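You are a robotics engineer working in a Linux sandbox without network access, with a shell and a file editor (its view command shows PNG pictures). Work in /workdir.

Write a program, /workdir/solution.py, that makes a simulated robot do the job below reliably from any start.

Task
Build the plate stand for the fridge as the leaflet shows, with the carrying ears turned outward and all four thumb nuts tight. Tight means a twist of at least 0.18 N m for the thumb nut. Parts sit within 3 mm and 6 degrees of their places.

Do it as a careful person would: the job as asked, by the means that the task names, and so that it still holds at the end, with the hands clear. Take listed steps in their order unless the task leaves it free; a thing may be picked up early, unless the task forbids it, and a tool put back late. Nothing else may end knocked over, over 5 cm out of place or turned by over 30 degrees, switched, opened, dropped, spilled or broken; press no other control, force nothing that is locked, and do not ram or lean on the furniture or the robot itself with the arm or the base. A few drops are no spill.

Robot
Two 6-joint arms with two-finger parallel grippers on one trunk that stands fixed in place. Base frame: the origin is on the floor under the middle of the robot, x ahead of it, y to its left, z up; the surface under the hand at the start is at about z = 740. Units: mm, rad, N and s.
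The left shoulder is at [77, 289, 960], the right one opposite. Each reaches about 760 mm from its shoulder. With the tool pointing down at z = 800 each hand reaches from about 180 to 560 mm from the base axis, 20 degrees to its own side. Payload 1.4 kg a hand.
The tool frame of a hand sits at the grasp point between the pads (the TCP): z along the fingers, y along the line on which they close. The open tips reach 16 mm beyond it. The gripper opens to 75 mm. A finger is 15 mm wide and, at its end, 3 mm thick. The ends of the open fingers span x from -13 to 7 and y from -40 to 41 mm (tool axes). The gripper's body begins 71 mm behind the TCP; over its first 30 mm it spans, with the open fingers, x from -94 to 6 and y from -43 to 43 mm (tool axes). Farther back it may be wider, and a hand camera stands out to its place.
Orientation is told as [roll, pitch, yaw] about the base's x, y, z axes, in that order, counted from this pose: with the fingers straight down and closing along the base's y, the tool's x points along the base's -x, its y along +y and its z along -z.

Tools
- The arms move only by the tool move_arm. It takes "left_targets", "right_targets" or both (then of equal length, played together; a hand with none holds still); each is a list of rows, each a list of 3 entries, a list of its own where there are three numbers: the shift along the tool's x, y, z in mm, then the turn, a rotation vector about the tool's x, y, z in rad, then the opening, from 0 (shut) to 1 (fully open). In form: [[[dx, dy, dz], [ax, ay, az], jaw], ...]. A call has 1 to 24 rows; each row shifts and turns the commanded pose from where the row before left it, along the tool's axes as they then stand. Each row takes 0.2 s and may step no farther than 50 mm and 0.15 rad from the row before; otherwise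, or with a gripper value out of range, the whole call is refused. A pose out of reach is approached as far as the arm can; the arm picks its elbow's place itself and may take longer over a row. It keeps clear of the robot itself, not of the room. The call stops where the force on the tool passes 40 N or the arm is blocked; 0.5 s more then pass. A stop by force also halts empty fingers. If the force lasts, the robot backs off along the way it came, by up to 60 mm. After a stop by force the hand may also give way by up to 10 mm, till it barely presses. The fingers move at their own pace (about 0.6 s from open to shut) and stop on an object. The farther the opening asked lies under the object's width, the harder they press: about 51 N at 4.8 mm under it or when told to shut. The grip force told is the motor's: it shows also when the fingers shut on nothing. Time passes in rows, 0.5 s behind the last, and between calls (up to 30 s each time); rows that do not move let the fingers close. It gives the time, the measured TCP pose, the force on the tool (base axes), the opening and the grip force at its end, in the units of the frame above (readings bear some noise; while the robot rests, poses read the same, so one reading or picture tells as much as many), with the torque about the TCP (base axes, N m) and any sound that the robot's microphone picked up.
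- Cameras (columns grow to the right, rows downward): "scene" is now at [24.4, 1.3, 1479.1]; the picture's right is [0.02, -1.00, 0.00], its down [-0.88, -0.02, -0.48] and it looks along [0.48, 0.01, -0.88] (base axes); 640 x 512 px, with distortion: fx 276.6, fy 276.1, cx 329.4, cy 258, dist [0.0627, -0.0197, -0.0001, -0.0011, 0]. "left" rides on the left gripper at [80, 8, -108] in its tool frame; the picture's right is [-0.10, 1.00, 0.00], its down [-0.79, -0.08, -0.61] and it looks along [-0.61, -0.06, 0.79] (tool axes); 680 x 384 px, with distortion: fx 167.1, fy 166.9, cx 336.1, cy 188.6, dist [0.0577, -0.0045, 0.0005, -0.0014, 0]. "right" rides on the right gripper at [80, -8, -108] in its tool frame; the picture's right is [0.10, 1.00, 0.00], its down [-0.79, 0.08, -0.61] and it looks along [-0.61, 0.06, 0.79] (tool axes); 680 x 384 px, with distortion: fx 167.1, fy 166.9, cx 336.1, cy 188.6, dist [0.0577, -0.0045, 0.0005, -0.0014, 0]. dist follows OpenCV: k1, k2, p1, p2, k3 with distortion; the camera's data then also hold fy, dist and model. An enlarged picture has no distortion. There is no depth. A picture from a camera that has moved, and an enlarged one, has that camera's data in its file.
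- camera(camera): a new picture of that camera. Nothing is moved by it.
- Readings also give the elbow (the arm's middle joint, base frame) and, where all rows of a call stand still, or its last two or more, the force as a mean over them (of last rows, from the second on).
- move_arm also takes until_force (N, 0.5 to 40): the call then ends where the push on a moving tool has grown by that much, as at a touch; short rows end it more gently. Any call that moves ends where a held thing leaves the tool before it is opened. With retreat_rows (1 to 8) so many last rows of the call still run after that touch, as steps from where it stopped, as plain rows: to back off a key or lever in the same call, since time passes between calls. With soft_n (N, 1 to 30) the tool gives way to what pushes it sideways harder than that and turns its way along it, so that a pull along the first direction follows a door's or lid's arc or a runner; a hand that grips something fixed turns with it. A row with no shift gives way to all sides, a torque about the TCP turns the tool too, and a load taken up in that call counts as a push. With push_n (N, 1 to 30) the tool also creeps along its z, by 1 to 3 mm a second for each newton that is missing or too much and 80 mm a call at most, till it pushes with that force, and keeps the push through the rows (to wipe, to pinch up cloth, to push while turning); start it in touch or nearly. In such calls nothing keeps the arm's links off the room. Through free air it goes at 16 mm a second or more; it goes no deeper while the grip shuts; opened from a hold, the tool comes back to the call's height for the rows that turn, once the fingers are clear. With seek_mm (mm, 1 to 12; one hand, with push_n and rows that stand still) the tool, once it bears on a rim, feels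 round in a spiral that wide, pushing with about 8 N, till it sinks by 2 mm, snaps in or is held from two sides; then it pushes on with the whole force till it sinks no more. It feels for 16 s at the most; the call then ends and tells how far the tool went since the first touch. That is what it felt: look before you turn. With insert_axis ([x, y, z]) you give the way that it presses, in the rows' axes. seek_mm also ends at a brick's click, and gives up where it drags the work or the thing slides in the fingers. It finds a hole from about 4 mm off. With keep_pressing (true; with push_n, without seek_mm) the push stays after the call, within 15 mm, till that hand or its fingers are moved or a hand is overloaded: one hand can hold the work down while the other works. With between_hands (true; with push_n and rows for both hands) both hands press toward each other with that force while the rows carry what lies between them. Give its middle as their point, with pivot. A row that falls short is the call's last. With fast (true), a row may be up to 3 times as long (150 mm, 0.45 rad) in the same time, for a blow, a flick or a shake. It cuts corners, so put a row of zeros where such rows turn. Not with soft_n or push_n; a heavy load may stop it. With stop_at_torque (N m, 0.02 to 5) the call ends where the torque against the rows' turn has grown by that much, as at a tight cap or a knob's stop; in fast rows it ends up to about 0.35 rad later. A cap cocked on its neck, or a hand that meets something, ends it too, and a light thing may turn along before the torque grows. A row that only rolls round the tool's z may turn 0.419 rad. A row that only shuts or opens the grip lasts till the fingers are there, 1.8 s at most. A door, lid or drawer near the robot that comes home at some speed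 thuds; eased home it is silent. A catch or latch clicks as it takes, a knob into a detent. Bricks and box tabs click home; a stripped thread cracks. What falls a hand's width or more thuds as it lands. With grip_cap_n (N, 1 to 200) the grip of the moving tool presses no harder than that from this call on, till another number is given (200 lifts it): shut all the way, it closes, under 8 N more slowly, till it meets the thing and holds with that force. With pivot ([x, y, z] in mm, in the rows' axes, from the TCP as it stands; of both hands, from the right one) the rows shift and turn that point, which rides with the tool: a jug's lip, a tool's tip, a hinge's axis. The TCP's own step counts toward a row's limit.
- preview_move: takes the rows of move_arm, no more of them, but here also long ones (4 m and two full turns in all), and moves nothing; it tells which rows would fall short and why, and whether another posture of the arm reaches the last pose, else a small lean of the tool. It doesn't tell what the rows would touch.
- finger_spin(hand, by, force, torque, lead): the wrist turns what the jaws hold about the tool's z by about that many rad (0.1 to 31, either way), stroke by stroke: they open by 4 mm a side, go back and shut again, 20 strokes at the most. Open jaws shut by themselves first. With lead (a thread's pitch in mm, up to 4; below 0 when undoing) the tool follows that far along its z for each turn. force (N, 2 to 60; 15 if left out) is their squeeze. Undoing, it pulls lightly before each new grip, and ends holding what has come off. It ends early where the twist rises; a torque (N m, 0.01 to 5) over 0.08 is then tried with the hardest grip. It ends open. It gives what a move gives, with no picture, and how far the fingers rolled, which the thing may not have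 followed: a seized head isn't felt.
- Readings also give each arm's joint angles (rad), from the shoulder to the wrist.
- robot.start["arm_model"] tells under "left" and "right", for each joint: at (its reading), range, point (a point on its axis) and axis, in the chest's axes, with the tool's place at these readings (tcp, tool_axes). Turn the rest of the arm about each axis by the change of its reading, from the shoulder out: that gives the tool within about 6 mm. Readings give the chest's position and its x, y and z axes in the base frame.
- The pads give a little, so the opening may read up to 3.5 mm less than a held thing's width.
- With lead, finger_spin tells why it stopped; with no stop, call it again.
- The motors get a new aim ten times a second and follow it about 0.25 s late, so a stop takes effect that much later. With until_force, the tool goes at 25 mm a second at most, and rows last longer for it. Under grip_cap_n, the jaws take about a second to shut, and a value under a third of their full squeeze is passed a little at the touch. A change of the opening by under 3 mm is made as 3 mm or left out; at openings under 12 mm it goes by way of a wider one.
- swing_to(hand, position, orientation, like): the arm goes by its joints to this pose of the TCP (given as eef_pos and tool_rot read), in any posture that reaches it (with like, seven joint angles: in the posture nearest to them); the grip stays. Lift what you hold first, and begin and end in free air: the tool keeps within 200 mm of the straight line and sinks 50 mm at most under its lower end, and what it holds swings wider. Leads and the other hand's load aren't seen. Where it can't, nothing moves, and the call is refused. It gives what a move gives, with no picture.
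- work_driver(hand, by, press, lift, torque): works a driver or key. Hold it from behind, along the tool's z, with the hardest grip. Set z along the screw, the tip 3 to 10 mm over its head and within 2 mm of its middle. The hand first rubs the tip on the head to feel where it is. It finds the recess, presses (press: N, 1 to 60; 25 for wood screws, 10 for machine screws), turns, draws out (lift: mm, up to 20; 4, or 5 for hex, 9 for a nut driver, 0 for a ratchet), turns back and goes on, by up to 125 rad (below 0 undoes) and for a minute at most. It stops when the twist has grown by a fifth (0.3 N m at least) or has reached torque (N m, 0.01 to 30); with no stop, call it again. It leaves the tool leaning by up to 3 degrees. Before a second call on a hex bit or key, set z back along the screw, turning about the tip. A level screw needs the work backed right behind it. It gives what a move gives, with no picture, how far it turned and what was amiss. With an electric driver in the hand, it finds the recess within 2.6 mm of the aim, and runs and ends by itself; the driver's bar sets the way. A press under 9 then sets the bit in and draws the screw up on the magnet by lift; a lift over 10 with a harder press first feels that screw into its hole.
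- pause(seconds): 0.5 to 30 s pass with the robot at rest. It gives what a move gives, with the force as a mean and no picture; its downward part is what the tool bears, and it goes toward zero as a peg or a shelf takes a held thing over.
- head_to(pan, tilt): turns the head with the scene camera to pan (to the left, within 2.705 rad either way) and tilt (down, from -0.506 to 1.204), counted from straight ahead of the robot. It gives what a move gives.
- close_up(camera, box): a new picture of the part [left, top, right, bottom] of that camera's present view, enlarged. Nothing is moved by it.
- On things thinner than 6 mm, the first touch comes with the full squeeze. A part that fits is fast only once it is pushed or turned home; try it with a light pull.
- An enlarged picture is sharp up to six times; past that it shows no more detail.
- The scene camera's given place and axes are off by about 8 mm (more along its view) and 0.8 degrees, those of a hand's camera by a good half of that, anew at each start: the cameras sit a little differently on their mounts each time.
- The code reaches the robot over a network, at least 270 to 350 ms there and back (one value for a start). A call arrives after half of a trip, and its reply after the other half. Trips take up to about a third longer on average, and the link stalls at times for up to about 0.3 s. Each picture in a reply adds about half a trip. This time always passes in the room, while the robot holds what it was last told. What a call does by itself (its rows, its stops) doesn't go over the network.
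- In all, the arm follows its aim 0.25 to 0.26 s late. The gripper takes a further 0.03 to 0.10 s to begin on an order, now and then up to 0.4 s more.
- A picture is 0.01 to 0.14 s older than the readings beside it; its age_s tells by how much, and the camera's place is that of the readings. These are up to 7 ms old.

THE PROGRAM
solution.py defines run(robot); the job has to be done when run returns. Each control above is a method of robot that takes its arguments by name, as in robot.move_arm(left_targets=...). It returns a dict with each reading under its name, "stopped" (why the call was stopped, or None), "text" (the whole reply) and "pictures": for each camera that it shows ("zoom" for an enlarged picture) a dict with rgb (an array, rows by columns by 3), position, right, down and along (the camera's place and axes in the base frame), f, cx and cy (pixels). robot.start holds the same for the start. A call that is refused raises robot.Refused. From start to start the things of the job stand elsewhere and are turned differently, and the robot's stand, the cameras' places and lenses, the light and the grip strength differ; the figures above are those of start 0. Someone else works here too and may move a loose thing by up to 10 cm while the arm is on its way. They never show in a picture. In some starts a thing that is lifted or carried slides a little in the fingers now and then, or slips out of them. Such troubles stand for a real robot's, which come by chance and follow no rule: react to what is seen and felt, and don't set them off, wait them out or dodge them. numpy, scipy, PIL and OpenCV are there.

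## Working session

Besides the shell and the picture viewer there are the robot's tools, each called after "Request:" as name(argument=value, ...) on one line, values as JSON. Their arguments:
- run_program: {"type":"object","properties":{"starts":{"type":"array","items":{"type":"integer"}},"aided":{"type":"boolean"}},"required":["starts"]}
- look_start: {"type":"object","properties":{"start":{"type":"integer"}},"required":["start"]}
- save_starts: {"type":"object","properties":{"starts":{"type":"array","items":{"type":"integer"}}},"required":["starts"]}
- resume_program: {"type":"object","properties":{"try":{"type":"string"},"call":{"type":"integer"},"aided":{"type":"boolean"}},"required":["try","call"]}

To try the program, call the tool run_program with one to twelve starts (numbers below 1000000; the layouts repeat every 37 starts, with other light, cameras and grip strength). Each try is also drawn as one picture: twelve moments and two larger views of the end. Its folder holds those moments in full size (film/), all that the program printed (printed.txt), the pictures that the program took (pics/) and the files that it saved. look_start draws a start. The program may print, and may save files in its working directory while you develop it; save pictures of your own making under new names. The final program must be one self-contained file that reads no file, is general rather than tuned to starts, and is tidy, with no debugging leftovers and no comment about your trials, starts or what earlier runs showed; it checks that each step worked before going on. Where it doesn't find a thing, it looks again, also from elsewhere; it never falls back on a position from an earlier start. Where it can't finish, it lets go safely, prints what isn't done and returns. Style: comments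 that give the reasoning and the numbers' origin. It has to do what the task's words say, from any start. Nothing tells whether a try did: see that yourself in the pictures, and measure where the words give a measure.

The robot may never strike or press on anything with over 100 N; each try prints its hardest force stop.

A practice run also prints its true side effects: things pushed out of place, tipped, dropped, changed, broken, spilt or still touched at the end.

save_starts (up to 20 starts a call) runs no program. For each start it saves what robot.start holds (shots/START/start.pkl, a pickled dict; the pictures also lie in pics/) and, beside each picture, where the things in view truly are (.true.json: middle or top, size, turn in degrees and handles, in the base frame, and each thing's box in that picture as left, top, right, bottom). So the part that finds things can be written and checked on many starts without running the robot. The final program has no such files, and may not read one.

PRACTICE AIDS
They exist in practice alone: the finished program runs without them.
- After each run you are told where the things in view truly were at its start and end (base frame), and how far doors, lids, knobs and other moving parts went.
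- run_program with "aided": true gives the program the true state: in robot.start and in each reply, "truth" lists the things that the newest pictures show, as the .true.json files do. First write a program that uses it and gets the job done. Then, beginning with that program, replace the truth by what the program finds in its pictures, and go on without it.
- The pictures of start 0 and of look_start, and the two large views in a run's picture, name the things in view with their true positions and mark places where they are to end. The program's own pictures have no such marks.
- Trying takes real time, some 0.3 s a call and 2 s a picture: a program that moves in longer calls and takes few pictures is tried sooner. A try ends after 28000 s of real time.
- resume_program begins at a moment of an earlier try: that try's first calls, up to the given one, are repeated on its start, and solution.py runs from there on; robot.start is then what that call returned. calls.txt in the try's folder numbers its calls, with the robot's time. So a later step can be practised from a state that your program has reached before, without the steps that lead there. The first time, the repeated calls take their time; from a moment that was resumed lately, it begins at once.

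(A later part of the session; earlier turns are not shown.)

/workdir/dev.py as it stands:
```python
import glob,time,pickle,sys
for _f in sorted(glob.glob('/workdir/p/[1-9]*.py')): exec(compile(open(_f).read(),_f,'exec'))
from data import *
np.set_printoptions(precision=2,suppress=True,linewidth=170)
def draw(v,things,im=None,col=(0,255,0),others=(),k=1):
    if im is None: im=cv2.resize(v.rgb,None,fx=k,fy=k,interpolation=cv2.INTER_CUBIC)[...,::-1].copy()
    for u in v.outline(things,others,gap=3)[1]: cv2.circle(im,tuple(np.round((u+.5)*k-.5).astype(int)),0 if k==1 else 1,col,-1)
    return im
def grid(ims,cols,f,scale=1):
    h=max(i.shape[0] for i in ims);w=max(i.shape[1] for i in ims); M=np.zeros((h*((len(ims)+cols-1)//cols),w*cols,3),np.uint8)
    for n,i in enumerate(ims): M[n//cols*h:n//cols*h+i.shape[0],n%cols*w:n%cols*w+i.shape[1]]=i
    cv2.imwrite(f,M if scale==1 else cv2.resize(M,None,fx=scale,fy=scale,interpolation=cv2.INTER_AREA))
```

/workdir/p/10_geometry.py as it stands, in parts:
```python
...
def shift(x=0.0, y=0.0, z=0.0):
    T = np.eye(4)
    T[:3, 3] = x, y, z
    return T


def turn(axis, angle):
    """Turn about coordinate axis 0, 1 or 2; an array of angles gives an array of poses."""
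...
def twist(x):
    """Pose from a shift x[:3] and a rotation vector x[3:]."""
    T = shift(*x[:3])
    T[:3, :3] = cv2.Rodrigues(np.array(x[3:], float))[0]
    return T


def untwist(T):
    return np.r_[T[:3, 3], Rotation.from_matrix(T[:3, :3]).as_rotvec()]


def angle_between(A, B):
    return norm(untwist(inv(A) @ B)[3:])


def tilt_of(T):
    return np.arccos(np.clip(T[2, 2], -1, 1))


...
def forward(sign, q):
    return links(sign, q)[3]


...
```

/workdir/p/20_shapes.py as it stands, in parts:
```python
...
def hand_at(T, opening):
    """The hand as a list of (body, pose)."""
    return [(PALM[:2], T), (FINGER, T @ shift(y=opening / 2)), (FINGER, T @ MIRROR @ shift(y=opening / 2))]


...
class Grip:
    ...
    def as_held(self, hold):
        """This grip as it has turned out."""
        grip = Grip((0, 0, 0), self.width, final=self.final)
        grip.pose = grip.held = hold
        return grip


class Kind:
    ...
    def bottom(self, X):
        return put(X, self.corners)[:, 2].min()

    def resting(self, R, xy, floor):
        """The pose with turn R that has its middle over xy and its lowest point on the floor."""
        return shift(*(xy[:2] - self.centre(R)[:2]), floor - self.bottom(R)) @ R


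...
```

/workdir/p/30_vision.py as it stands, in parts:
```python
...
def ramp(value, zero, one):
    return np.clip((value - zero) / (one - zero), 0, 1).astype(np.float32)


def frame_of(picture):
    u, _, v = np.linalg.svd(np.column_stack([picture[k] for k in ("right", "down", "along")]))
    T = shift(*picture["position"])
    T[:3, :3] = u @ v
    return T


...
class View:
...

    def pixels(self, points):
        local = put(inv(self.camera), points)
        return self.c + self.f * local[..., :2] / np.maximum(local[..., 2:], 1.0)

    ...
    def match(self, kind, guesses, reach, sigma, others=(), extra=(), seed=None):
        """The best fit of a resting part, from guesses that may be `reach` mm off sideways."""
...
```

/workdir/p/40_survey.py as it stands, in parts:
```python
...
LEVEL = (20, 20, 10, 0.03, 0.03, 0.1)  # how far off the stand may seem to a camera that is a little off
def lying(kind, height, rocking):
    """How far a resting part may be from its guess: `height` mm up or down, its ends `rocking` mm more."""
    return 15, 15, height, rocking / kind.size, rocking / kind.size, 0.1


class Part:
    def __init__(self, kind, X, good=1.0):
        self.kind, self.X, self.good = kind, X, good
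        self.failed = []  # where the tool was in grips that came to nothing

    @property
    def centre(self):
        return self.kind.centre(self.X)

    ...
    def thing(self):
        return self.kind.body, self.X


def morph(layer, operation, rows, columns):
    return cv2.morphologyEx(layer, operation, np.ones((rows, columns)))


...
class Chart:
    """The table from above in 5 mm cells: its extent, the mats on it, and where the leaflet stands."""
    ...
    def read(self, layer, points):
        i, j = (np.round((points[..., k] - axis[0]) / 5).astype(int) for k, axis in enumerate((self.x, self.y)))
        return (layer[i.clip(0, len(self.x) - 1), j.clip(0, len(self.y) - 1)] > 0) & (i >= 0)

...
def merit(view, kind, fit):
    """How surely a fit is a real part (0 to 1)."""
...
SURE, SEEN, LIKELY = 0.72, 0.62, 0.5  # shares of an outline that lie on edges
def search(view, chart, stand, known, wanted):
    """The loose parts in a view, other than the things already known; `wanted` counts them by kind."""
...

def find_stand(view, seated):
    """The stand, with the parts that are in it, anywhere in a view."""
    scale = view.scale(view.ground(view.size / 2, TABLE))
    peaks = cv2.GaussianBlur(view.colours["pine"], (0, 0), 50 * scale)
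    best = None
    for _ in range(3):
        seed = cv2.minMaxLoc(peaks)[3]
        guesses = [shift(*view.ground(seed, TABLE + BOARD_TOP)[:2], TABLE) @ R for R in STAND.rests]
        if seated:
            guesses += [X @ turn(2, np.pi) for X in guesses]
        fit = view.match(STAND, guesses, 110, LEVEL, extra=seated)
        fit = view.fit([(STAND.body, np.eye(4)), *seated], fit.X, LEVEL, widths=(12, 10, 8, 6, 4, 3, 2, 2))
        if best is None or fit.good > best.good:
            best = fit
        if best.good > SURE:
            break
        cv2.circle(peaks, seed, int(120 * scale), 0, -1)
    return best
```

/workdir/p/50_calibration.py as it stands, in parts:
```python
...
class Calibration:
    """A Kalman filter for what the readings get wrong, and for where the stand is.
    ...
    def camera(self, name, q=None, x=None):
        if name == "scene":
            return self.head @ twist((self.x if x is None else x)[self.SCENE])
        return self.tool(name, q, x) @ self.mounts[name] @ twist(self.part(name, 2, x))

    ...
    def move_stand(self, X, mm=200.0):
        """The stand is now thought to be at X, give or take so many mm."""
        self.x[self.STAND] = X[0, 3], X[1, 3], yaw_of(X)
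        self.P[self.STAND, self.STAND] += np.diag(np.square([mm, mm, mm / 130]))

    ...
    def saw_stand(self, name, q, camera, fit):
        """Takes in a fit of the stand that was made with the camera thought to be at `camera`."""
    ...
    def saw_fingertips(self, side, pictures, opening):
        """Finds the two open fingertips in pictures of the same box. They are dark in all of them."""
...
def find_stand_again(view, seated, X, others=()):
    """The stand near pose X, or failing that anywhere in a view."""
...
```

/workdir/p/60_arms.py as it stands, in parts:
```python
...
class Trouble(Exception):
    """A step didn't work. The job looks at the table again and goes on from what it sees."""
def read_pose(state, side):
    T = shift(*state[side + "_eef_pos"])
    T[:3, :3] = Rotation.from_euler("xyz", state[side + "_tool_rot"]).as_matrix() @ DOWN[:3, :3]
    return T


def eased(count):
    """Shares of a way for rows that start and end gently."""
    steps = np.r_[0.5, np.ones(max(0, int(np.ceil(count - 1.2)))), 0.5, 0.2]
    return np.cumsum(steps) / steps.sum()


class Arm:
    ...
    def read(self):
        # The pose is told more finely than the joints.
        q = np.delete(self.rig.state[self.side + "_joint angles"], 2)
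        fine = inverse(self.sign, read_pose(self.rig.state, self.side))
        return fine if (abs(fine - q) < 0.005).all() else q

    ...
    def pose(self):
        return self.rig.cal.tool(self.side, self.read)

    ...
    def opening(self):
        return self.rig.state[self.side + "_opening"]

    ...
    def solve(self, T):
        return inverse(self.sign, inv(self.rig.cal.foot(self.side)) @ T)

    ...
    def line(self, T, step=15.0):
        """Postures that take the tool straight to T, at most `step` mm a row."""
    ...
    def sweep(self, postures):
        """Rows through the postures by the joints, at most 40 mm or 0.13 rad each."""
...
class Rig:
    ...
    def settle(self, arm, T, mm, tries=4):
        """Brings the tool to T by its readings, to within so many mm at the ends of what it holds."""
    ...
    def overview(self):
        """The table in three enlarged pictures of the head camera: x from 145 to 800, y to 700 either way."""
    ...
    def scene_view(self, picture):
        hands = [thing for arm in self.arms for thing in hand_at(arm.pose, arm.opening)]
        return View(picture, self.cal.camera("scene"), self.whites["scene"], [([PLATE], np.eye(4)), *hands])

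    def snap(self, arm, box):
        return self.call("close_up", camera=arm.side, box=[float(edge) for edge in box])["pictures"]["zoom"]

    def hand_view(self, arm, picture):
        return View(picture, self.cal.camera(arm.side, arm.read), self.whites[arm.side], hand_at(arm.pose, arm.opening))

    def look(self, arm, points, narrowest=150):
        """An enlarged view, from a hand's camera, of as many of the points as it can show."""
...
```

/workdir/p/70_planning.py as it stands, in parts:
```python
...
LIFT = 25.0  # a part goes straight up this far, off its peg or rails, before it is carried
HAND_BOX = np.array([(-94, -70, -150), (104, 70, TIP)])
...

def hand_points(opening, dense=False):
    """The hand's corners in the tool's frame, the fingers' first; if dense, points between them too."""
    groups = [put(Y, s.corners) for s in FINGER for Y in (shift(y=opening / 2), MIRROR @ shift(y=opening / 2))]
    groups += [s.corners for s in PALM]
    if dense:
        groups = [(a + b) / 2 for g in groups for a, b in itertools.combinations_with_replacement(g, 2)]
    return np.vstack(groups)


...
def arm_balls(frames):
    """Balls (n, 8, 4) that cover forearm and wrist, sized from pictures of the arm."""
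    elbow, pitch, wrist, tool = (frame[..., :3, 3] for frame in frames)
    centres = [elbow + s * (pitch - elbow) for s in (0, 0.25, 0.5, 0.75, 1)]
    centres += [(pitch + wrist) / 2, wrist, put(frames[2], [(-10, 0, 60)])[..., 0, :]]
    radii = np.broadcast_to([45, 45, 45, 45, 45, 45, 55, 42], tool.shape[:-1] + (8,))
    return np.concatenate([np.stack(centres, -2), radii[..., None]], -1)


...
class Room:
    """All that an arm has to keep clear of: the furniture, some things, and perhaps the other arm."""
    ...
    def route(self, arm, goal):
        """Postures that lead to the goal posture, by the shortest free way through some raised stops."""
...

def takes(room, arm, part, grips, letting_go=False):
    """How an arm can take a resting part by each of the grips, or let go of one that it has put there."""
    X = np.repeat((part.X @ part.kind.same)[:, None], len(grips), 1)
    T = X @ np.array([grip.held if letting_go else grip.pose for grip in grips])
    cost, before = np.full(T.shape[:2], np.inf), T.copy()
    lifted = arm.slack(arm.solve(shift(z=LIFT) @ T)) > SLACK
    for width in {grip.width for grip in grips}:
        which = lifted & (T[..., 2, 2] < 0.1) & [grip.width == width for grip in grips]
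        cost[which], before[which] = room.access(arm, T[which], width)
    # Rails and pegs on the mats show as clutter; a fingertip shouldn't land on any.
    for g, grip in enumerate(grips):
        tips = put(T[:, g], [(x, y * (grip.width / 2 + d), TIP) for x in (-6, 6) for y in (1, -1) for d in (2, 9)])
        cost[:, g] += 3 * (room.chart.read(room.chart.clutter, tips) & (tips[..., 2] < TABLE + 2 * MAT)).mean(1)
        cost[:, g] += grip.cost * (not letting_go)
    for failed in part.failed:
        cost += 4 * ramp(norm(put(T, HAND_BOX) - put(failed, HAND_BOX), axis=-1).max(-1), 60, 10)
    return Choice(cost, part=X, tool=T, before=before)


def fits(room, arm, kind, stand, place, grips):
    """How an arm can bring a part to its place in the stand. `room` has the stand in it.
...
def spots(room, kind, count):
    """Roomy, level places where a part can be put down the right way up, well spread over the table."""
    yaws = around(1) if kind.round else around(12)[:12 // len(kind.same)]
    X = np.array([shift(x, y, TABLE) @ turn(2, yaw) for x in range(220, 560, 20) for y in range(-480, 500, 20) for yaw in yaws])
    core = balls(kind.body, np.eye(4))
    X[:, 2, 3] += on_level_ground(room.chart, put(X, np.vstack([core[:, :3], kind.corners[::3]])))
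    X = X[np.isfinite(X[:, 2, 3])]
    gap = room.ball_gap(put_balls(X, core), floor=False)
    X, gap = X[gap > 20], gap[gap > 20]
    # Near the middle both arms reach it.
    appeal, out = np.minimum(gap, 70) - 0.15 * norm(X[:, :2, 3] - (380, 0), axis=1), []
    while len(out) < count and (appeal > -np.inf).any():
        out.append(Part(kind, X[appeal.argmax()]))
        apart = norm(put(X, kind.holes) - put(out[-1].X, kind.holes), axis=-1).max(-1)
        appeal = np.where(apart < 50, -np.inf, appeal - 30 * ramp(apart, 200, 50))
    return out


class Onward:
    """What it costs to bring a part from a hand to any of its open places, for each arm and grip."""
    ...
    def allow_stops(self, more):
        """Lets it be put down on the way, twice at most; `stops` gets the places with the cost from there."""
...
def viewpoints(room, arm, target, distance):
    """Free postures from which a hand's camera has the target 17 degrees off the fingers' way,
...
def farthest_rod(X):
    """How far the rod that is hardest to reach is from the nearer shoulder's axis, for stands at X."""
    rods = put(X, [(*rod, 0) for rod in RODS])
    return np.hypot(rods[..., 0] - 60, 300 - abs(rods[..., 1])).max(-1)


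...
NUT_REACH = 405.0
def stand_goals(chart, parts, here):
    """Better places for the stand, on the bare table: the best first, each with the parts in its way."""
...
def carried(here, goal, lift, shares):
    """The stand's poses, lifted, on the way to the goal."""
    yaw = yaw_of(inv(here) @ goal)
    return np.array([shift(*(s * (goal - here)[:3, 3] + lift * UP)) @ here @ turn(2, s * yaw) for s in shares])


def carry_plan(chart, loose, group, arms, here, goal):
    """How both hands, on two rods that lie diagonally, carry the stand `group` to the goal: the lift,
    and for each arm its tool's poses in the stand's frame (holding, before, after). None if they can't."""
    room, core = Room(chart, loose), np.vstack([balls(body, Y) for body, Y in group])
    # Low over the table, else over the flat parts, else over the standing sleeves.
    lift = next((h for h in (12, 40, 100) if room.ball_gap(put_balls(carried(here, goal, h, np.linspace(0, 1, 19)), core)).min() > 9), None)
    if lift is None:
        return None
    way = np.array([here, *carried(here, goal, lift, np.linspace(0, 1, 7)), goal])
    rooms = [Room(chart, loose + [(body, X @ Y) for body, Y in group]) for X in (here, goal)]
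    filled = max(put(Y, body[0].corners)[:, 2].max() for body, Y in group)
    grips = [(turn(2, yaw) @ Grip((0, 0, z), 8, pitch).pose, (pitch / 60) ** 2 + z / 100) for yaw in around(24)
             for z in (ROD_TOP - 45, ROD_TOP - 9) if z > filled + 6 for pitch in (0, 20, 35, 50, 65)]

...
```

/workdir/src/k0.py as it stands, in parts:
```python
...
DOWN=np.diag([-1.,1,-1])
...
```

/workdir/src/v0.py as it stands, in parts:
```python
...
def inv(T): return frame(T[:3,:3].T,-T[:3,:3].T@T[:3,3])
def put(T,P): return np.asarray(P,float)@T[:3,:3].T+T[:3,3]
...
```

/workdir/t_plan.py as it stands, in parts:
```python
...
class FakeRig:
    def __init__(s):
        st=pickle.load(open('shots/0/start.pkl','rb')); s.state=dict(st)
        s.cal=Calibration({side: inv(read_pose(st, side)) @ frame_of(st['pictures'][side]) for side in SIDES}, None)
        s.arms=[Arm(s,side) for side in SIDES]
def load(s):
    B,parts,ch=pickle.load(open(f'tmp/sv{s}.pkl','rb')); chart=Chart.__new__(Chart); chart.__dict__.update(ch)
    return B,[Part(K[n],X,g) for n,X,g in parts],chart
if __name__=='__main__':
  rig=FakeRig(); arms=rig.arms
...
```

```bash
cd /workdir; sed -i 's/for h in (12, 40, 100) if room.ball_gap(put_balls(carried(here, goal, h, np.linspace(0, 1, 19)), core)).min() > 9)/for h in (18, 45, 100) if room.ball_gap(put_balls(carried(here, goal, h, np.linspace(0, 1, 19)), core)).min() > 12)/' p/70_planning.py
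cat > p/80_job.py <<'E'
# --------------------------------------------------------------------------------------- job

HOVER = 5.0  # a part is lined up this far over the rod's end
STAND_POINTS = np.array([(1.12 * x, 1.65 * y, 0) for x, y in RODS] + [(x, y, ROD_TOP) for x, y in RODS])


def park_pose(arm):
    """Up and to the side, out of the head camera's view of the table."""
    return shift(330, 400 * arm.sign, 1170) @ turn(2, 0.3 * arm.sign) @ turn(1, -1.1) @ DOWN


class Job:
    def __init__(self, robot):
        self.rig = Rig(robot)
        self.cal, self.arms = self.rig.cal, self.rig.arms
        self.chart = None
        self.parts = []  # the loose ones
        self.seated = []  # (kind, pose in the stand's frame)
        self.ghosts = []  # where a part seemed to be, but wasn't on a closer look

    # ---- what is where

    @property
    def group(self):
        return [(STAND.body, np.eye(4))] + [(kind.body, Y) for kind, Y in self.seated]

    def stand_things(self):
        return [(body, self.cal.stand() @ Y) for body, Y in self.group]

    def loose(self, without=None):
        return [part.thing for part in self.parts if part is not without]

    def room(self, arm=None, without=None):
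        return Room(self.chart, self.stand_things() + self.loose(without), arm and self.rig.other(arm))

    def in_hand(self, arm):
        return [(arm.part.kind.body, arm.pose @ inv(arm.hold))] if arm.part else []

    def take_in_stand(self, name, q, view, fit):
        if not self.cal.saw_stand(name, q, view.camera, fit):
            self.cal.move_stand(fit.X)
            self.cal.saw_stand(name, q, view.camera, fit)

    def survey(self):
        """Parks the arms and finds the stand and the loose parts with the head camera."""
        for arm in self.arms:
            self.park(arm)
        picture = self.rig.overview()
        view = self.rig.scene_view(picture)
        fit = view.fit(self.group, self.cal.stand(), LEVEL, others=self.loose()) if self.chart else None
        if fit is None or fit.good < SURE:
            fit = max(filter(None, (fit, find_stand(view, self.group[1:]))), key=lambda f: f.good)
            if fit.good < LIKELY:
                raise Trouble("the base isn't to be seen")
            self.cal.move_stand(fit.X)
        self.take_in_stand("scene", None, view, fit)
        view = self.rig.scene_view(picture)
        self.chart = Chart(view, self.stand_things() + self.loose())
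        wanted = {kind: count - sum(k is kind for k, _ in self.seated) for kind, count in KIT.items()}
        more = {kind: count + (count > 0) * sum(g.kind is kind for g in self.ghosts) for kind, count in wanted.items()}
        found = search(view, self.chart, self.cal.stand(), self.stand_things(), more)
        # What a hand's camera has seen is known better, and may be hidden from the head.
        close = [part for part in self.parts if part.close]
        found = [part for part in found if not any(part.is_near(other) for other in self.ghosts + close)]
        self.parts = [part for kind, count in wanted.items() for part in [p for p in close + found if p.kind is kind][:count]]
        self.chart = Chart(view, self.stand_things() + self.loose())

    def see_stand(self, arm, view=None):
        """The stand's pose as a hand's camera sees it now."""
        view = view or self.rig.look(arm, put(self.cal.stand(), STAND_POINTS))
        others = self.in_hand(arm) + hand_at(self.rig.other(arm).pose, self.rig.other(arm).opening)
        fit = find_stand_again(view, self.group[1:], self.cal.stand(), others)
        if fit.good < LIKELY:
            raise Trouble("the base isn't where it was")
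        # The parts in it have play, so the last word goes to its board and rods.
        others += [(body, fit.X @ Y) for body, Y in self.group[1:]]
        fit = view.fit(self.group[:1], fit.X, (3, 3, 3, 0.01, 0.01, 0.01), others=others, widths=(3, 2, 2))
        self.take_in_stand(arm.side, arm.read, view, fit)
        moved = self.cal.camera(arm.side, arm.read) @ inv(view.camera)
        fit = view.fit(self.group[:1], fit.X, (1, 1, 1, 0.002, 0.002, 0.002), inv(moved) @ self.cal.stand(), others=others, widths=(2, 2))
        view.move(moved)
        return moved @ fit.X

    def see_part(self, arm, part):
        """Finds a loose part, and those next to it, anew in a hand's camera."""
        reach = part.centre + 30 * np.vstack([np.eye(3), -np.eye(3)])
        view = self.rig.look(arm, np.vstack([put(part.X, part.kind.corners), reach]), 120)
        near = [p for p in self.parts if p is not part and norm(p.centre - part.centre) < 70]
        for p in [*near, part]:
            others = self.stand_things() + self.loose(p)
            X, good = find_again(view, p, others, thorough=p is part)
            if good > (LIKELY if p is part else SURE):
                p.X, p.close = X, p is part
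            elif p is part:
                self.parts.remove(part)
                self.ghosts.append(part)
                raise Trouble(f"the {part.kind.name} isn't where it was")

    def see_hold(self, arm):
        """Measures how a part sits in the fingers."""
        self.check_hold(arm)
        kind, tool = arm.part.kind, arm.pose
        X = tool @ inv(arm.hold)
        view = self.rig.look(arm, put(X, kind.corners), 110)
        # The pads leave it free to slide along them, and to swivel about the closing line.
        sigma, fits_ = (4, 0.7, 3, 0.015, 0.1, 0.015), []
        for x, z, pitch in [(0, 0, 0), *itertools.product((-5, 5), (-3, 4), (-0.15, 0.15))]:
            start = tool @ twist((x, 0, z, 0, pitch, 0)) @ inv(arm.hold)
            fits_.append(view.fit([(kind.body, np.eye(4))], start, sigma, X, tool, widths=(12, 9, 6, 4, 3, 2, 2)))
            if fits_[-1].good > SURE:
                break
        best = max(fits_, key=lambda fit: fit.good)
        arm.hold = inv(best.X) @ tool

    def check_hold(self, arm):
        # The pads give, so a held thing may read up to 3.5 mm thin.
        if not -4.5 < arm.opening - arm.grip.width < 3:
            name, arm.part = arm.part.kind.name, None
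            raise Trouble(f"the {name} isn't in the hand as it should be")

    # ---- moves

    def go(self, arm, T, opening=None):
        """Takes a hand to T by a free way, once the other one is out of the way."""
        other = self.rig.other(arm)
        if other.jaw > 0:
            self.park(other)
        self.travel(arm, T, opening)

    def travel(self, arm, T, opening=None):
        self.rig.get_in_step(arm)
        if opening is not None:
            arm.jaw = min(opening, FULL)
        goal = arm.solve(T)
        postures = None if np.isnan(goal).any() else self.room(arm).route(arm, goal)
        if postures is None:
            raise Trouble(f"the {arm.side} hand has no free way")
        self.rig.follow({arm: arm.sweep(postures)}, learn=0.5)

    def park(self, arm):
        if norm((arm.pose - park_pose(arm))[:3, 3]) > 40:
            self.travel(arm, park_pose(arm))

    def straight(self, arm, T, step=15.0, learn=0.0):
        self.rig.follow({arm: arm.line(T, step)}, learn)

    def begin(self):
        for arm in self.arms:
            self.rig.get_in_step(arm)
            # The hands start over the rods. Tipping them outward as they rise keeps them in reach.
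            T = turn(1, -0.4) @ arm.pose
            T[:3, 3] = arm.pose[:3, 3] + (30, 0, 50)
            self.rig.follow({arm: arm.sweep([arm.solve(T), arm.solve(park_pose(arm))])}, learn=0.5)
        self.rig.call("head_to", pan=0.0, tilt=1.03)

    def calibrate(self, arm):
        """Shows a hand's camera the stand from four postures that differ as much as they can."""
        q, T = viewpoints(self.room(), arm, put(self.cal.stand(), (0, 0, 80)), 340)
        lens, chosen, pictures = self.rig.lenses[arm.side], [], []
        apart = -norm(q - np.median(q, axis=0), axis=1)
        while len(chosen) < 4:
            chosen.append(apart.argmax())
            apart = norm((q[:, None] - q[chosen]) * [2, 2, 2, 1, 1, 0.5], axis=2).min(1)
        for k in sorted(chosen, key=lambda k: q[k, 5]):
            self.go(arm, T[k], FULL)
            pictures.append(self.rig.snap(arm, lens["f"] * np.array([-1, -1, 1, 0.13]) + [lens["cx"], lens["cy"]] * 2))
            self.see_stand(arm, self.rig.hand_view(arm, pictures[-1]))
        self.cal.saw_fingertips(arm.side, pictures, arm.opening)

    # ---- the base

    def bring_stand_near(self):
        """Carries the base to where every nut can be reached from straight above."""
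        while farthest_rod(self.cal.stand()) > NUT_REACH + 5:
            here = self.cal.stand()
            for goal, blockers in itertools.islice(stand_goals(self.chart, self.parts, here), 30):
                plan = carry_plan(self.chart, [p.thing for p in self.parts if p not in blockers], self.group, self.arms, here, goal)
                if plan:
                    break
            else:
                raise Trouble("there is no way to bring the base into reach")
            if blockers:
                self.set_aside(blockers[0], [(STAND.body, X) for X in carried(here, goal, 0, (0.5, 1))])
            else:
                self.carry_stand(goal, *plan)
                self.survey()

    def carry_stand(self, goal, lift, holds):
        for arm, (hold, before, _) in holds.items():
            self.go(arm, self.cal.stand() @ before, 22)
            stand = self.see_stand(arm)
            self.straight(arm, stand @ hold, learn=0.5)
            self.rig.settle(arm, stand @ hold, 1.0)
            self.rig.set_jaws({arm: 0})
            if not 5 < arm.opening < 11:
                raise Trouble("a hand has missed its rod")
        here = self.cal.stand()
        rows = max(norm((goal - here)[:3, 3]), 130 * angle_between(here, goal)) / 9
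        up = eased(lift / 8)
        way = np.array([*(shift(z=s * lift) @ here for s in up), *carried(here, goal, lift, eased(rows)),
                        *(shift(z=(1 - s) * lift) @ goal for s in up)])
        self.cal.move_stand(goal, 15)
        self.rig.follow({arm: arm.solve(way @ hold) for arm, (hold, _, _) in holds.items()})
        self.rig.set_jaws({arm: 22 for arm in holds})
        for arm, (_, _, after) in holds.items():
            self.straight(arm, goal @ after)
            self.travel(arm, park_pose(arm))

    # ---- parts

    def choose(self, kind, places):
        """The loose part of a kind that is easiest to bring to one of the places, the arm for it, and the way on."""
        options = []
        for part in self.parts:
            if part.kind is kind:
                room = self.room(without=part)
                options.append((part, room, {arm: takes(room, arm, part, kind.grips).cost for arm in self.arms}))
        options = [o for o in options if np.isfinite(list(o[2].values())).any()]
        options.sort(key=lambda o: np.min(list(o[2].values())) + 3 * (1 - o[0].good))
        best = np.inf, None
        for part, room, take in options:
            onward = Onward(room, self.arms, kind, self.cal.stand(), places)
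            if min((take[arm] + onward.cost[arm]).min() for arm in self.arms) > Onward.EASY:
                onward.allow_stops(self.shelves(kind))
            for arm in self.arms:
                if (take[arm] + onward.cost[arm]).min() < best[0]:
                    best = (take[arm] + onward.cost[arm]).min(), (part, arm, onward)
            if best[0] < Onward.EASY + Onward.STOP:
                break
        return best[1]

    def shelves(self, kind):
        """Places on the stand where a part can be put down for the other hand: for nuts, the upper bars."""
        bars = [Y for k, Y in self.seated if k is BAR and Y[2, 3] > LOWER_BARS + 10]
        return [Part(kind, self.cal.stand() @ Y @ shift(z=11)) for Y in bars if kind is NUT]

    def pick(self, arm, part, onward):
        """Takes a part by the grip that costs least, with `onward` counted in for each."""
        grips, was = part.kind.grips, None
        for _ in range(3):
            take = takes(self.room(without=part), arm, part, grips, near=was)
            g = (take.cost + onward).argmin()
            if np.isinf(take.cost[g] + onward[g]):
                raise Trouble(f"the {part.kind.name} can't be taken as it lies")
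            plan, opening = take[g], grips[g].width + 14
            if was is not None and norm(put(plan["before"], HAND_BOX) - put(arm.pose, HAND_BOX), axis=1).max() < 25:
                break
            self.go(arm, plan["before"], opening)
            self.see_part(arm, part)
            was = plan["tool"]
        else:
            raise Trouble(f"the {part.kind.name} looks different from each side")
        arm.jaw = opening
        part.failed.append(plan["tool"])
        part.close = False
        near = plan["tool"].copy()
        near[:3, 3] += 0.45 * (plan["before"] - near)[:3, 3]
        self.straight(arm, near, learn=0.5)
        self.rig.settle(arm, near, 1.5, 2)
        self.straight(arm, plan["tool"], 10)
        self.rig.settle(arm, plan["tool"], 1.5, 1)
        self.rig.set_jaws({arm: 0})
        self.parts.remove(part)
        hold = untwist(inv(grips[g].pose) @ inv(plan["part"]) @ arm.pose) * [1, 0, 1, 0, 1, 0]
        arm.part, arm.grip, arm.hold = part, grips[g], grips[g].held @ twist(hold)
        self.check_hold(arm)
        self.straight(arm, shift(z=LIFT) @ plan["tool"], 10)
        self.see_hold(arm)

    def let_go(self, arm, before):
        part, opening = arm.part, arm.grip.width + 9
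        self.rig.set_jaws({arm: opening})
        arm.part = None
        self.straight(arm, before, 12)
        return part

    def put_down(self, arm, stops):
        """Sets the held part on the stop that costs least, of some (spot, cost from there)."""
        room, grip, best = self.room(), arm.grip.as_held(arm.hold), (np.inf, None)
        for spot, rest in stops:
            down = takes(room, arm, spot, [grip], letting_go=True)
            if down.cost[0] + rest < best[0]:
                best = down.cost[0] + rest, down[0]
        plan = best[1]
        if plan is None:
            raise Trouble(f"there is no place to put the {arm.part.kind.name} down")
        self.go(arm, shift(z=LIFT) @ plan["tool"])
        self.see_hold(arm)
        T = plan["part"] @ arm.hold
        self.straight(arm, shift(z=6) @ T, 10, learn=0.5)
        self.rig.settle(arm, shift(z=6) @ T, 1.0, 2)
        # A millimetre too deep, so that it surely stands; the arm gives.
        self.straight(arm, shift(z=-1) @ T, 4)
        part = self.let_go(arm, plan["before"] @ inv(plan["tool"]) @ T)
        self.parts.append(Part(part.kind, plan["part"]))

    def set_aside(self, part, keep_free):
        """Puts a part that is in the way somewhere else."""
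        room = self.room(without=part)
        places = spots(Room(self.chart, self.stand_things() + self.loose() + keep_free), part.kind, 10)
        options = []
        for arm in self.arms:
            onward = np.min([takes(room, arm, place, part.kind.grips, True).cost for place in places], axis=0)
            options.append(((takes(room, arm, part, part.kind.grips).cost + onward).min(), arm, onward))
        _, arm, onward = min(options, key=lambda o: o[0])
        self.pick(arm, part, onward)
        self.put_down(arm, [(place, 0.0) for place in places])

    def advance(self, kind, places):
        """Brings one part to one of the open places, or a stop nearer to it."""
        self.bring_stand_near()
        chosen = self.choose(kind, places)
        if chosen is None:
            raise Trouble(f"no {kind.name} can be taken")
        part, arm, onward = chosen
        self.pick(arm, part, onward.cost[arm])
        room, grip = self.room(), arm.grip.as_held(arm.hold)
        ways = [fits(room, arm, kind, self.cal.stand(), place, [grip]) for place in places]
        k = np.argmin([way.cost[0] for way in ways])
        if ways[k].cost[0] < 3 * Onward.EASY:
            self.seat(arm, ways[k][0])
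            places.pop(k)
        else:
            onward.allow_stops(self.shelves(kind))
            self.put_down(arm, onward.stops)

    def line_up(self, arm, Y, within):
        """Brings the held part to pose Y in the stand's frame by the hand's camera. Gives the stand's pose."""
        kind = arm.part.kind
        for _ in range(5):
            stand = self.see_stand(arm)
            miss = put(arm.pose @ inv(arm.hold), kind.holes) - put(stand @ Y, kind.holes)
            if norm(miss * [1, 1, 0.4], axis=1).max() < within:
                break
            self.rig.settle(arm, stand @ Y @ arm.hold, 0.6 * within)
        return stand

    def seat(self, arm, plan):
        """Lines the held part up over its rods, lowers it and lets go."""
        kind, planned = arm.part.kind, self.cal.stand()
        Y = inv(planned) @ plan["part"]
        entry = (BOSS_TOP if kind is RING else ROD_TOP) - Y[2, 3]
        clear = entry + 30 if kind is RING else plan["clear"]
        self.go(arm, shift(z=clear) @ plan["part"] @ arm.hold)
        self.see_hold(arm)
        stand = self.see_stand(arm)
        if norm(put(stand, STAND_POINTS) - put(planned, STAND_POINTS), axis=1).max() > 12:
            raise Trouble("the base has been moved")

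        def over(height):
            return stand @ shift(z=height) @ Y @ arm.hold

        for _ in range(4):
            self.straight(arm, over(entry + HOVER), 8, learn=0.5)
            self.rig.settle(arm, over(entry + HOVER), 0.3)
            stand = self.line_up(arm, shift(z=entry + HOVER) @ Y, 0.5)
            depth = max(entry - 12, 0) if kind is not NUT else entry - 4
            self.straight(arm, over(depth), 4)
            self.cal.move_stand(self.cal.stand(), 2)
            self.check_hold(arm)
            if kind is NUT or (arm.pose - over(depth))[2, 3] < 3.5:
                break
            self.straight(arm, over(entry + HOVER + 5), 8)
            self.see_hold(arm)
        else:
            self.straight(arm, over(clear))
            raise Trouble(f"the {kind.name} doesn't go on")
        if kind is NUT:
            self.screw(arm)
            before = shift(z=40) @ arm.pose
        else:
            self.straight(arm, over(plan["drop"]), 10)
            before = plan["before"] @ inv(plan["tool"]) @ over(plan["drop"])
        self.let_go(arm, before)
        self.seated.append((kind, Y))
        self.see_stand(arm)

    def screw(self, arm):
        for _ in range(5):
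            reply = self.rig.call("finger_spin", hand=arm.side, by=31.0, force=15.0, torque=0.3, lead=1.25)
            arm.aim, arm.in_step, arm.jaw = arm.read, False, arm.opening
            if "twist" in reply["text"]:
                break

    def build(self):
        self.begin()
        self.survey()
        for arm in self.arms:
            self.calibrate(arm)
        for kind, places in STEPS:
            places = list(places)
            self.survey()
            while places:
                self.advance(kind, places)
        self.survey()


def run(robot):
    Job(robot).build()
E
python3 - <<'E'
s=open('p/40_survey.py').read()
s=s.replace('''        self.failed = []  # where the tool was in grips that came to nothing
''','''        self.close = False  # whether X comes from a hand's camera
        self.failed = []  # where the tool was in grips that came to nothing
''')
s=s.replace('''        return self.kind.body, self.X

''','''        return self.kind.body, self.X

    def is_near(self, other):
        return self.kind is other.kind and norm(self.centre - other.centre) < 17

''',1)
s=s.replace('''def find_stand(view, seated):''','''def find_again(view, part, others, thorough):
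    """A part close to where it was seen, and how surely. If thorough, it may also lie in another way."""
    kind, options = part.kind, [[part.X]]
    if thorough:
        options.append([kind.resting(R, part.centre, kind.bottom(part.X)) for R in kind.rests])
    best = part.X, 0.0
    for guesses in options:
        fit = view.match(kind, guesses, 16, lying(kind, 5, 4), others)
        best = max(best, (fit.X, merit(view, kind, fit)), key=lambda b: b[1])
        if best[1] > 0.8:
            break
    return best


def find_stand(view, seated):''')
open('p/40_survey.py','w').write(s)
s=open('p/30_vision.py').read()
s=s.replace('''    def pixels(self, points):''','''    def move(self, change):
        """Takes the camera, and the hand that it rides on, to be elsewhere."""
        self.camera, self.screens = change @ self.camera, [(body, change @ X) for body, X in self.screens]

    def pixels(self, points):''')
open('p/30_vision.py','w').write(s)
s=open('p/70_planning.py').read()
s=s.replace('''def takes(room, arm, part, grips, letting_go=False):
    """How an arm can take a resting part by each of the grips, or let go of one that it has put there."""''','''def takes(room, arm, part, grips, letting_go=False, near=None):
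    """How an arm can take a resting part by each of the grips, or let go of one that it has put there.

    Tool poses like `near` are preferred.
    """''')
s=s.replace('''    for failed in part.failed:
        cost += 4 * ramp(norm(put(T, HAND_BOX) - put(failed, HAND_BOX), axis=-1).max(-1), 60, 10)
''','''    for failed in part.failed:
        cost += 4 * ramp(apart(T, failed), 60, 10)
    if near is not None:
        cost += 1.5 * ramp(apart(T, near), 10, 40)
''')
s=s.replace('''def hand_points(opening, dense=False):''','''def apart(A, B):
    """How far the hand's ends are moved from one tool pose to another."""
    return norm(put(A, HAND_BOX) - put(B, HAND_BOX), axis=-1).max(-1)


def hand_points(opening, dense=False):''')
s=s.replace('''        apart = norm(put(X, kind.holes) - put(out[-1].X, kind.holes), axis=-1).max(-1)
        appeal = np.where(apart < 50, -np.inf, appeal - 30 * ramp(apart, 200, 50))''','''        away = norm(put(X, kind.holes) - put(out[-1].X, kind.holes), axis=-1).max(-1)
        appeal = np.where(away < 50, -np.inf, appeal - 30 * ramp(away, 200, 50))''')
open('p/70_planning.py','w').write(s)
s=open('p/80_job.py').read()
s=s.replace('norm(put(plan["before"], HAND_BOX) - put(arm.pose, HAND_BOX), axis=1).max() < 25','apart(plan["before"], arm.pose) < 30')
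s=s.replace('''        apart = -norm(q - np.median(q, axis=0), axis=1)
        while len(chosen) < 4:
            chosen.append(apart.argmax())
            apart = norm(''','''        novelty = -norm(q - np.median(q, axis=0), axis=1)
        while len(chosen) < 4:
            chosen.append(novelty.argmax())
            novelty = norm(''')
open('p/80_job.py','w').write(s)
E
cat > t_flow.py <<'E'
# the planner alone, with an ideal robot and ideal eyes
exec(open('/workdir/t_plan.py').read().split("if __name__")[0])
class IdealRig(Rig):
    def __init__(s):
        st=pickle.load(open('shots/0/start.pkl','rb')); s.state=dict(st); s.lenses=st['pictures']; s.rows=0
        s.cal=Calibration({side: inv(read_pose(st, side)) @ frame_of(st['pictures'][side]) for side in SIDES}, None)
        s.arms=[Arm(s,side) for side in SIDES]
    def setq(s,arm,q):
        T=forward(arm.sign,q); s.state[arm.side+'_eef_pos']=T[:3,3]; s.state[arm.side+'_tool_rot']=Rotation.from_matrix((T@DOWN)[:3,:3]).as_euler('xyz'); s.state[arm.side+'_joint angles']=np.insert(q,2,0); arm.aim=q
    def follow(s,paths,learn=0):
        for arm,p in paths.items():
            assert np.isfinite(p).all(); s.setq(arm,p[-1]); s.rows+=len(p)+5
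    def get_in_step(s,arm): pass
    def set_jaws(s,o):
        for arm,v in o.items(): arm.jaw=v; s.state[arm.side+'_opening']=max(v,8)
    def call(s,*a,**k): return {'text':'twist'}
class IdealJob(Job):
    def __init__(s,n):
        s.rig=IdealRig(); s.cal,s.arms=s.rig.cal,s.rig.arms; B,s.parts,s.chart=load(n); s.cal.move_stand(B); s.seated=[]; s.ghosts=[]; s.txt=''
    def survey(s):
        for a in s.arms: s.park(a)
    def see_stand(s,arm,view=None): return s.cal.stand()
    def see_part(s,*a): pass
    def see_hold(s,*a): pass
    def check_hold(s,*a): pass
    def calibrate(s,arm): s.txt+=' vp%d'%len(viewpoints(s.room(),arm,put(s.cal.stand(),(0,0,80)),340)[0])
    def pick(s,arm,part,onward):
        X=part.X; super().pick(arm,part,onward); s.txt+=' %s%s%d'%(part.kind.name[:2],arm.side[0].upper(),np.degrees(tilt_of(arm.hold@DOWN)))+('l' if angle_between(arm.grip.pose,arm.grip.held)>.01 else '')+('x%d'%put(arm.hold,(0,0,9))[0] if part.kind is BAR else '')
    def put_down(s,*a): super().put_down(*a); s.txt+='>(%d,%d,%d)'%tuple(s.parts[-1].X[:3,3])
    def seat(s,arm,plan): super().seat(arm,plan); s.txt+='v%d'%plan['drop'] if plan['drop'] else ''
for n in map(int,sys.argv[1:]):
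    j=IdealJob(n); t0=time.time(); j.begin()
    for a in j.arms: j.calibrate(a)
    for kind,places in STEPS:
        places=list(places)
        for _ in range(12):
            if not places: break
            try: j.advance(kind,places)
            except Trouble as t:
                j.txt+=f' !!{t} {[(p.centre.round(),int(np.degrees(tilt_of(p.X)))) for p in j.parts if p.kind is kind]}'.replace('array',''); j.seated+=[(kind,Y) for Y in places]; j.parts=[p for p in j.parts if p.kind is not kind or kind is BAR]
                for a in j.arms: a.part=None; a.jaw=30; j.rig.setq(a,a.solve(park_pose(a)))
                break
    print(n,'t%d rows%d'%(time.time()-t0,j.rig.rows),j.txt,flush=True)
E
export OMP_NUM_THREADS=1; (timeout 550 python3 t_flow.py $(seq 0 9) > tmp/a.txt 2>&1 & timeout 550 python3 t_flow.py $(seq 10 19) > tmp/b.txt 2>&1; wait); cat tmp/a.txt tmp/b.txt
```

```text
0 t55 rows2808  vp41 vp42 riR0 shR25v12 shR25v12 shR59 shR75v48 !!the right hand has no free way [(([404., 295., 762.]), 0), (([458., 301., 762.]), 0), (([511., 306., 762.]), 0), (([637., 359., 750.]), 3)] loR14 loR15 loR27 loR28 baL11x0 baL25x0 eaL14 eaL27>(500,-100,740) eaR0 thR0 thR0 thR0>(460,0,740) thL0 thR29>(460,0,740) thL0
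1 t48 rows2350  vp29 vp41 riR0 shR25v12 shR50v36 shR50v36 !!no short sleeve can be taken [] baL11x20 baL42x0>(500,-100,740) baR11x19 loR15 loR15 loR27 loR27 baL25x0 baL25lx0 eaL15 eaL40 !!the left hand has no free way [] thR0 thR45 !!the right hand has no free way [(([ 414., -308.,  758.]), 31), (([ 667., -401.,  753.]), 89)]
2 t38 rows2321  vp42 vp29 riR14 !!the right hand has no free way [] shR25v12 shR59 shR50v36 !!no short sleeve can be taken [(([ 716., -125.,  769.]), 1)] baL0x0 baL0x0 loR15 loR14 loR40 loL50 baL0x0 baL11lx0 eaL0 !!the left hand has no free way [(([330., 289., 761.]), 0)] thR0 thR0 !!the left hand has no free way [(([304., -74., 756.]), 3), (([ 449., -163.,  758.]), 33)]
3 t48 rows2562  vp36 vp40 riR0 !!the right hand has no free way [] shR25v12 shR24v12 !!the right hand has no free way [(([ 616., -388.,  769.]), 1), (([ 607., -296.,  769.]), 1)] baL12x20 baL25x54 loR14 loR14 loR28 loR27 baL11x-54 baL25lx0 eaL14 eaL19>(480,0,740) eaR14 thR0 thR0 thR14>(460,40,740) thL0 thR45 !!the right hand has no free way []
4 t49 rows2475  vp31 vp42 riR0 !!the right hand has no free way [] shR25v12 shR60 shR25v12 shR25v12 baL11x19 baL25x54 loR15 loR14 loR28 loR28 baL11x0 baL42lx0 eaL14 eaR0>(480,-180,740) eaR0 !!the right hand has no free way [(([ 259., -268.,  756.]), 8), (([ 340., -255.,  759.]), 40), (([ 414., -410.,  756.]), 6), (([ 392., -254.,  758.]), 28)]
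5 t53 rows2677  vp41 vp41 riR0 !!the right hand has no free way [] shR24v12 !!the right hand has no free way [(([ 572., -408.,  769.]), 1), (([ 638., -358.,  769.]), 1), (([ 531., -167.,  769.]), 0)] baL11x19 baL11x19 loR14 loR14 loR28 loR27 baL11x0 baL11lx0 eaL14 eaL39>(500,-100,740) eaR0 thR0 thR0 thR29>(480,60,740) thL0 thR29>(480,60,740) thL0
6 t37 rows2141  vp42 vp27 riL0 !!the left hand has no free way [] shR25v12 shR49v36 shR60v12 shL59 baL0x0 baL0x0 loR14 loR15 loR60 loL50 baL0x0 baL11x0 eaL14 !!no ear can be taken [(([251., 386., 757.]), 167)] !!the left hand has no free way [(([262., -98., 756.]), 4), (([321., -71., 756.]), 2), (([ 303., -302.,  756.]), 6), (([ 427., -286.,  756.]), 5)]
7 t58 rows2833  vp30 vp39 riR0 !!the right hand has no free way [] shR25v12 shR25v12 !!no short sleeve can be taken [(([ 704., -422.,  769.]), 1)] baL25x54 baL25x0>(500,-40,740) baR0x0 loR14 loR27 loR25 loR27 baL24x0 baL25lx0 eaL14 eaL27>(520,0,740) eaR27 thR0 thR29>(540,-240,740) thR0 thR0 thR44>(316,-93,913) thR0 !!the right hand has no free way []
8 t43 rows2427  vp43 vp41 riR0 shR25v12 shR24v12 shR50v36 shR59 baL0x0 baL11x19 loR14 loR14 loR39 loR39 baL11x0 baL11x0 eaL0 !!no ear can be taken [(([308., 244., 763.]), 9)] thR14 !!the right hand has no free way [(([ 243., -190.,  758.]), 22), (([ 243., -141.,  756.]), 4), (([ 325., -212.,  757.]), 17)]
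9 t51 rows2661  vp41 vp42 riR0 shR25v12 shR25v12 shR59 shR59v12 baL11x20 baL11x19 loR14 loR14 loR27 loR27 baL11x0 baL25x0 eaL19>(340,280,748) eaL0 !!no ear can be taken [(([259., 141., 759.]), 8)] thR0 thR0 thL58>(265,-31,913) thL0 !!no thumb nut can be taken [(([ 357., -203.,  758.]), 41)]
10 t39 rows1926  vp35 vp43 riR0 !!the right hand has no free way [] shR25v12 !!the right hand has no free way [(([ 666., -281.,  769.]), 1), (([ 673., -412.,  769.]), 1), (([ 499., -354.,  777.]), 1)] baL11x20 baL12x20 loR15 loR14 loR28 loR27 baL11x0 baL25x0 eaL14 eaL40>(520,-100,740) eaR0 !!the right hand has no free way [(([ 344., -278.,  756.]), 8), (([ 228., -252.,  751.]), 46), (([ 407., -236.,  756.]), 6), (([ 458., -308.,  756.]), 5)]
11 t39 rows2239  vp38 vp36 riL14 shR25v12 shR25v12 shR59 shL59 !!the left hand has no free way [(([399., 437., 762.]), 0), (([453., 439., 762.]), 0), (([337., 471., 762.]), 0), (([512., 445., 754.]), 0)] loR14 loR14 loL40 loR50 baL0x0 baL11x0 eaL15 eaL0>(500,180,740) eaL0 !!the left hand has no free way [(([ 382., -163.,  756.]), 7), (([ 268., -300.,  756.]), 6), (([474., 509., 760.]), 56), (([ 375., -229.,  756.]), 8)]
12 t47 rows3041  vp43 vp37 eaL0>(480,180,740) riR0 shR25v12 shR24v12 shL59 shR59v12 baL0x0 baL11x19 loR14 loR14 loR27 loR40 baL11x0 !!no bar can be taken [(([600., 460., 746.]), 179)] eaL0 eaL27 thR0 thR0 thR14>(480,0,740) thL0 thR45 !!the right hand has no free way []
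13 t40 rows2274  vp42 vp33 riR14 !!the right hand has no free way [] shR25v12 shR25v12 shR50v36 shL59 baL0x0 baL11x20 loR14 loR14 loR39 loR49 baL25x0 !!no bar can be taken [(([708., 446., 745.]), 0)] eaL0 !!no ear can be taken [(([379., 224., 754.]), 6)] thR0 thR0 !!the left hand has no free way [(([ 391., -121.,  756.]), 3), (([ 452., -156.,  756.]), 5)]
14 t59 rows2430  vp39 vp44 riR0 !!the right hand has no free way [] shR25v12 shR25v12 !!the right hand has no free way [(([ 653., -388.,  769.]), 1), (([ 437., -185.,  757.]), 88)] baL11x20 baL24x54 loR14 loR14 loR24 loR27 baL11x0 baL25x0 !!no ear can be taken [(([235., 309., 755.]), 170), (([230., 140., 757.]), 158)] thR0 thR58>(354,-57,913) thR0 thR45>(265,-62,913) thR0>(480,0,740) thL0 !!no thumb nut can be taken []
15 t42 rows2275  vp34 vp37 riR15 !!the right hand has no free way [] shR25v12 shR24v12 shR59v12 shR59v12 baL0x0 baL0x0 loR15 loR15 loR40 loL39 baL0x0 baL12x0 eaL14 eaL19>(520,100,740) eaL14 !!the left hand has no free way [(([ 305., -143.,  758.]), 23), (([ 357., -309.,  757.]), 8), (([ 363., -259.,  756.]), 6)]
16 t63 rows2898  vp36 vp36 riR0 !!the right hand has no free way [] shR28v60 shR25v12 !!the right hand has no free way [(([ 654., -279.,  769.]), 1), (([ 519., -308.,  777.]), 2)] baL12x19 baL11x19 loR14 loR15 loR27 loR39 baL11x0 baL42x55 eaL19 eaL14 !!the left hand has no free way [] thR14>(280,-260,748) thR0 thR14>(280,-220,748) thR0 thR29>(280,220,748) thL0 thR29>(280,220,748) thL0
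17 t51 rows2900  vp44 vp38 riR15 !!the right hand has no free way [] shR25v12 shR25v12 shR40v60 !!no short sleeve can be taken [] baL0x0 baL12x20 loR14 loR15 loR40 loR50 baL11x0 baL11x0 eaL14 eaL14>(500,220,740) eaL14 thR0 thR0 thR45>(500,140,740) thL0 thR45 !!the right hand has no free way []
18 t44 rows2416  vp43 vp33 riR15 !!the right hand has no free way [] shR25v12 shL25v12 shR25v12 shR59v12 baL0x0 baL12x20 loR14 loR14 loL40 loR49 baL11x0 baL11x0 eaL0 !!the left hand has no free way [(([216., 339., 758.]), 0)] thR0 !!the left hand has no free way [(([ 281., -127.,  756.]), 4), (([409., 268., 760.]), 64), (([ 380., -272.,  759.]), 54)]
19 t41 rows2293  vp32 vp31 riL14 shR24v12 shL25v12 shR25v12 shR59v12 baL0x0 baL0x0 loR14 loR14 loR49 loL27 baL0x0 baL11x0 eaL14 !!the left hand has no free way [(([208., 304., 757.]), 3)] !!the left hand has no free way [(([349., 511., 759.]), 57), (([209., -97., 756.]), 14), (([ 368., -116.,  758.]), 27), (([296., -82., 757.]), 11)]
```

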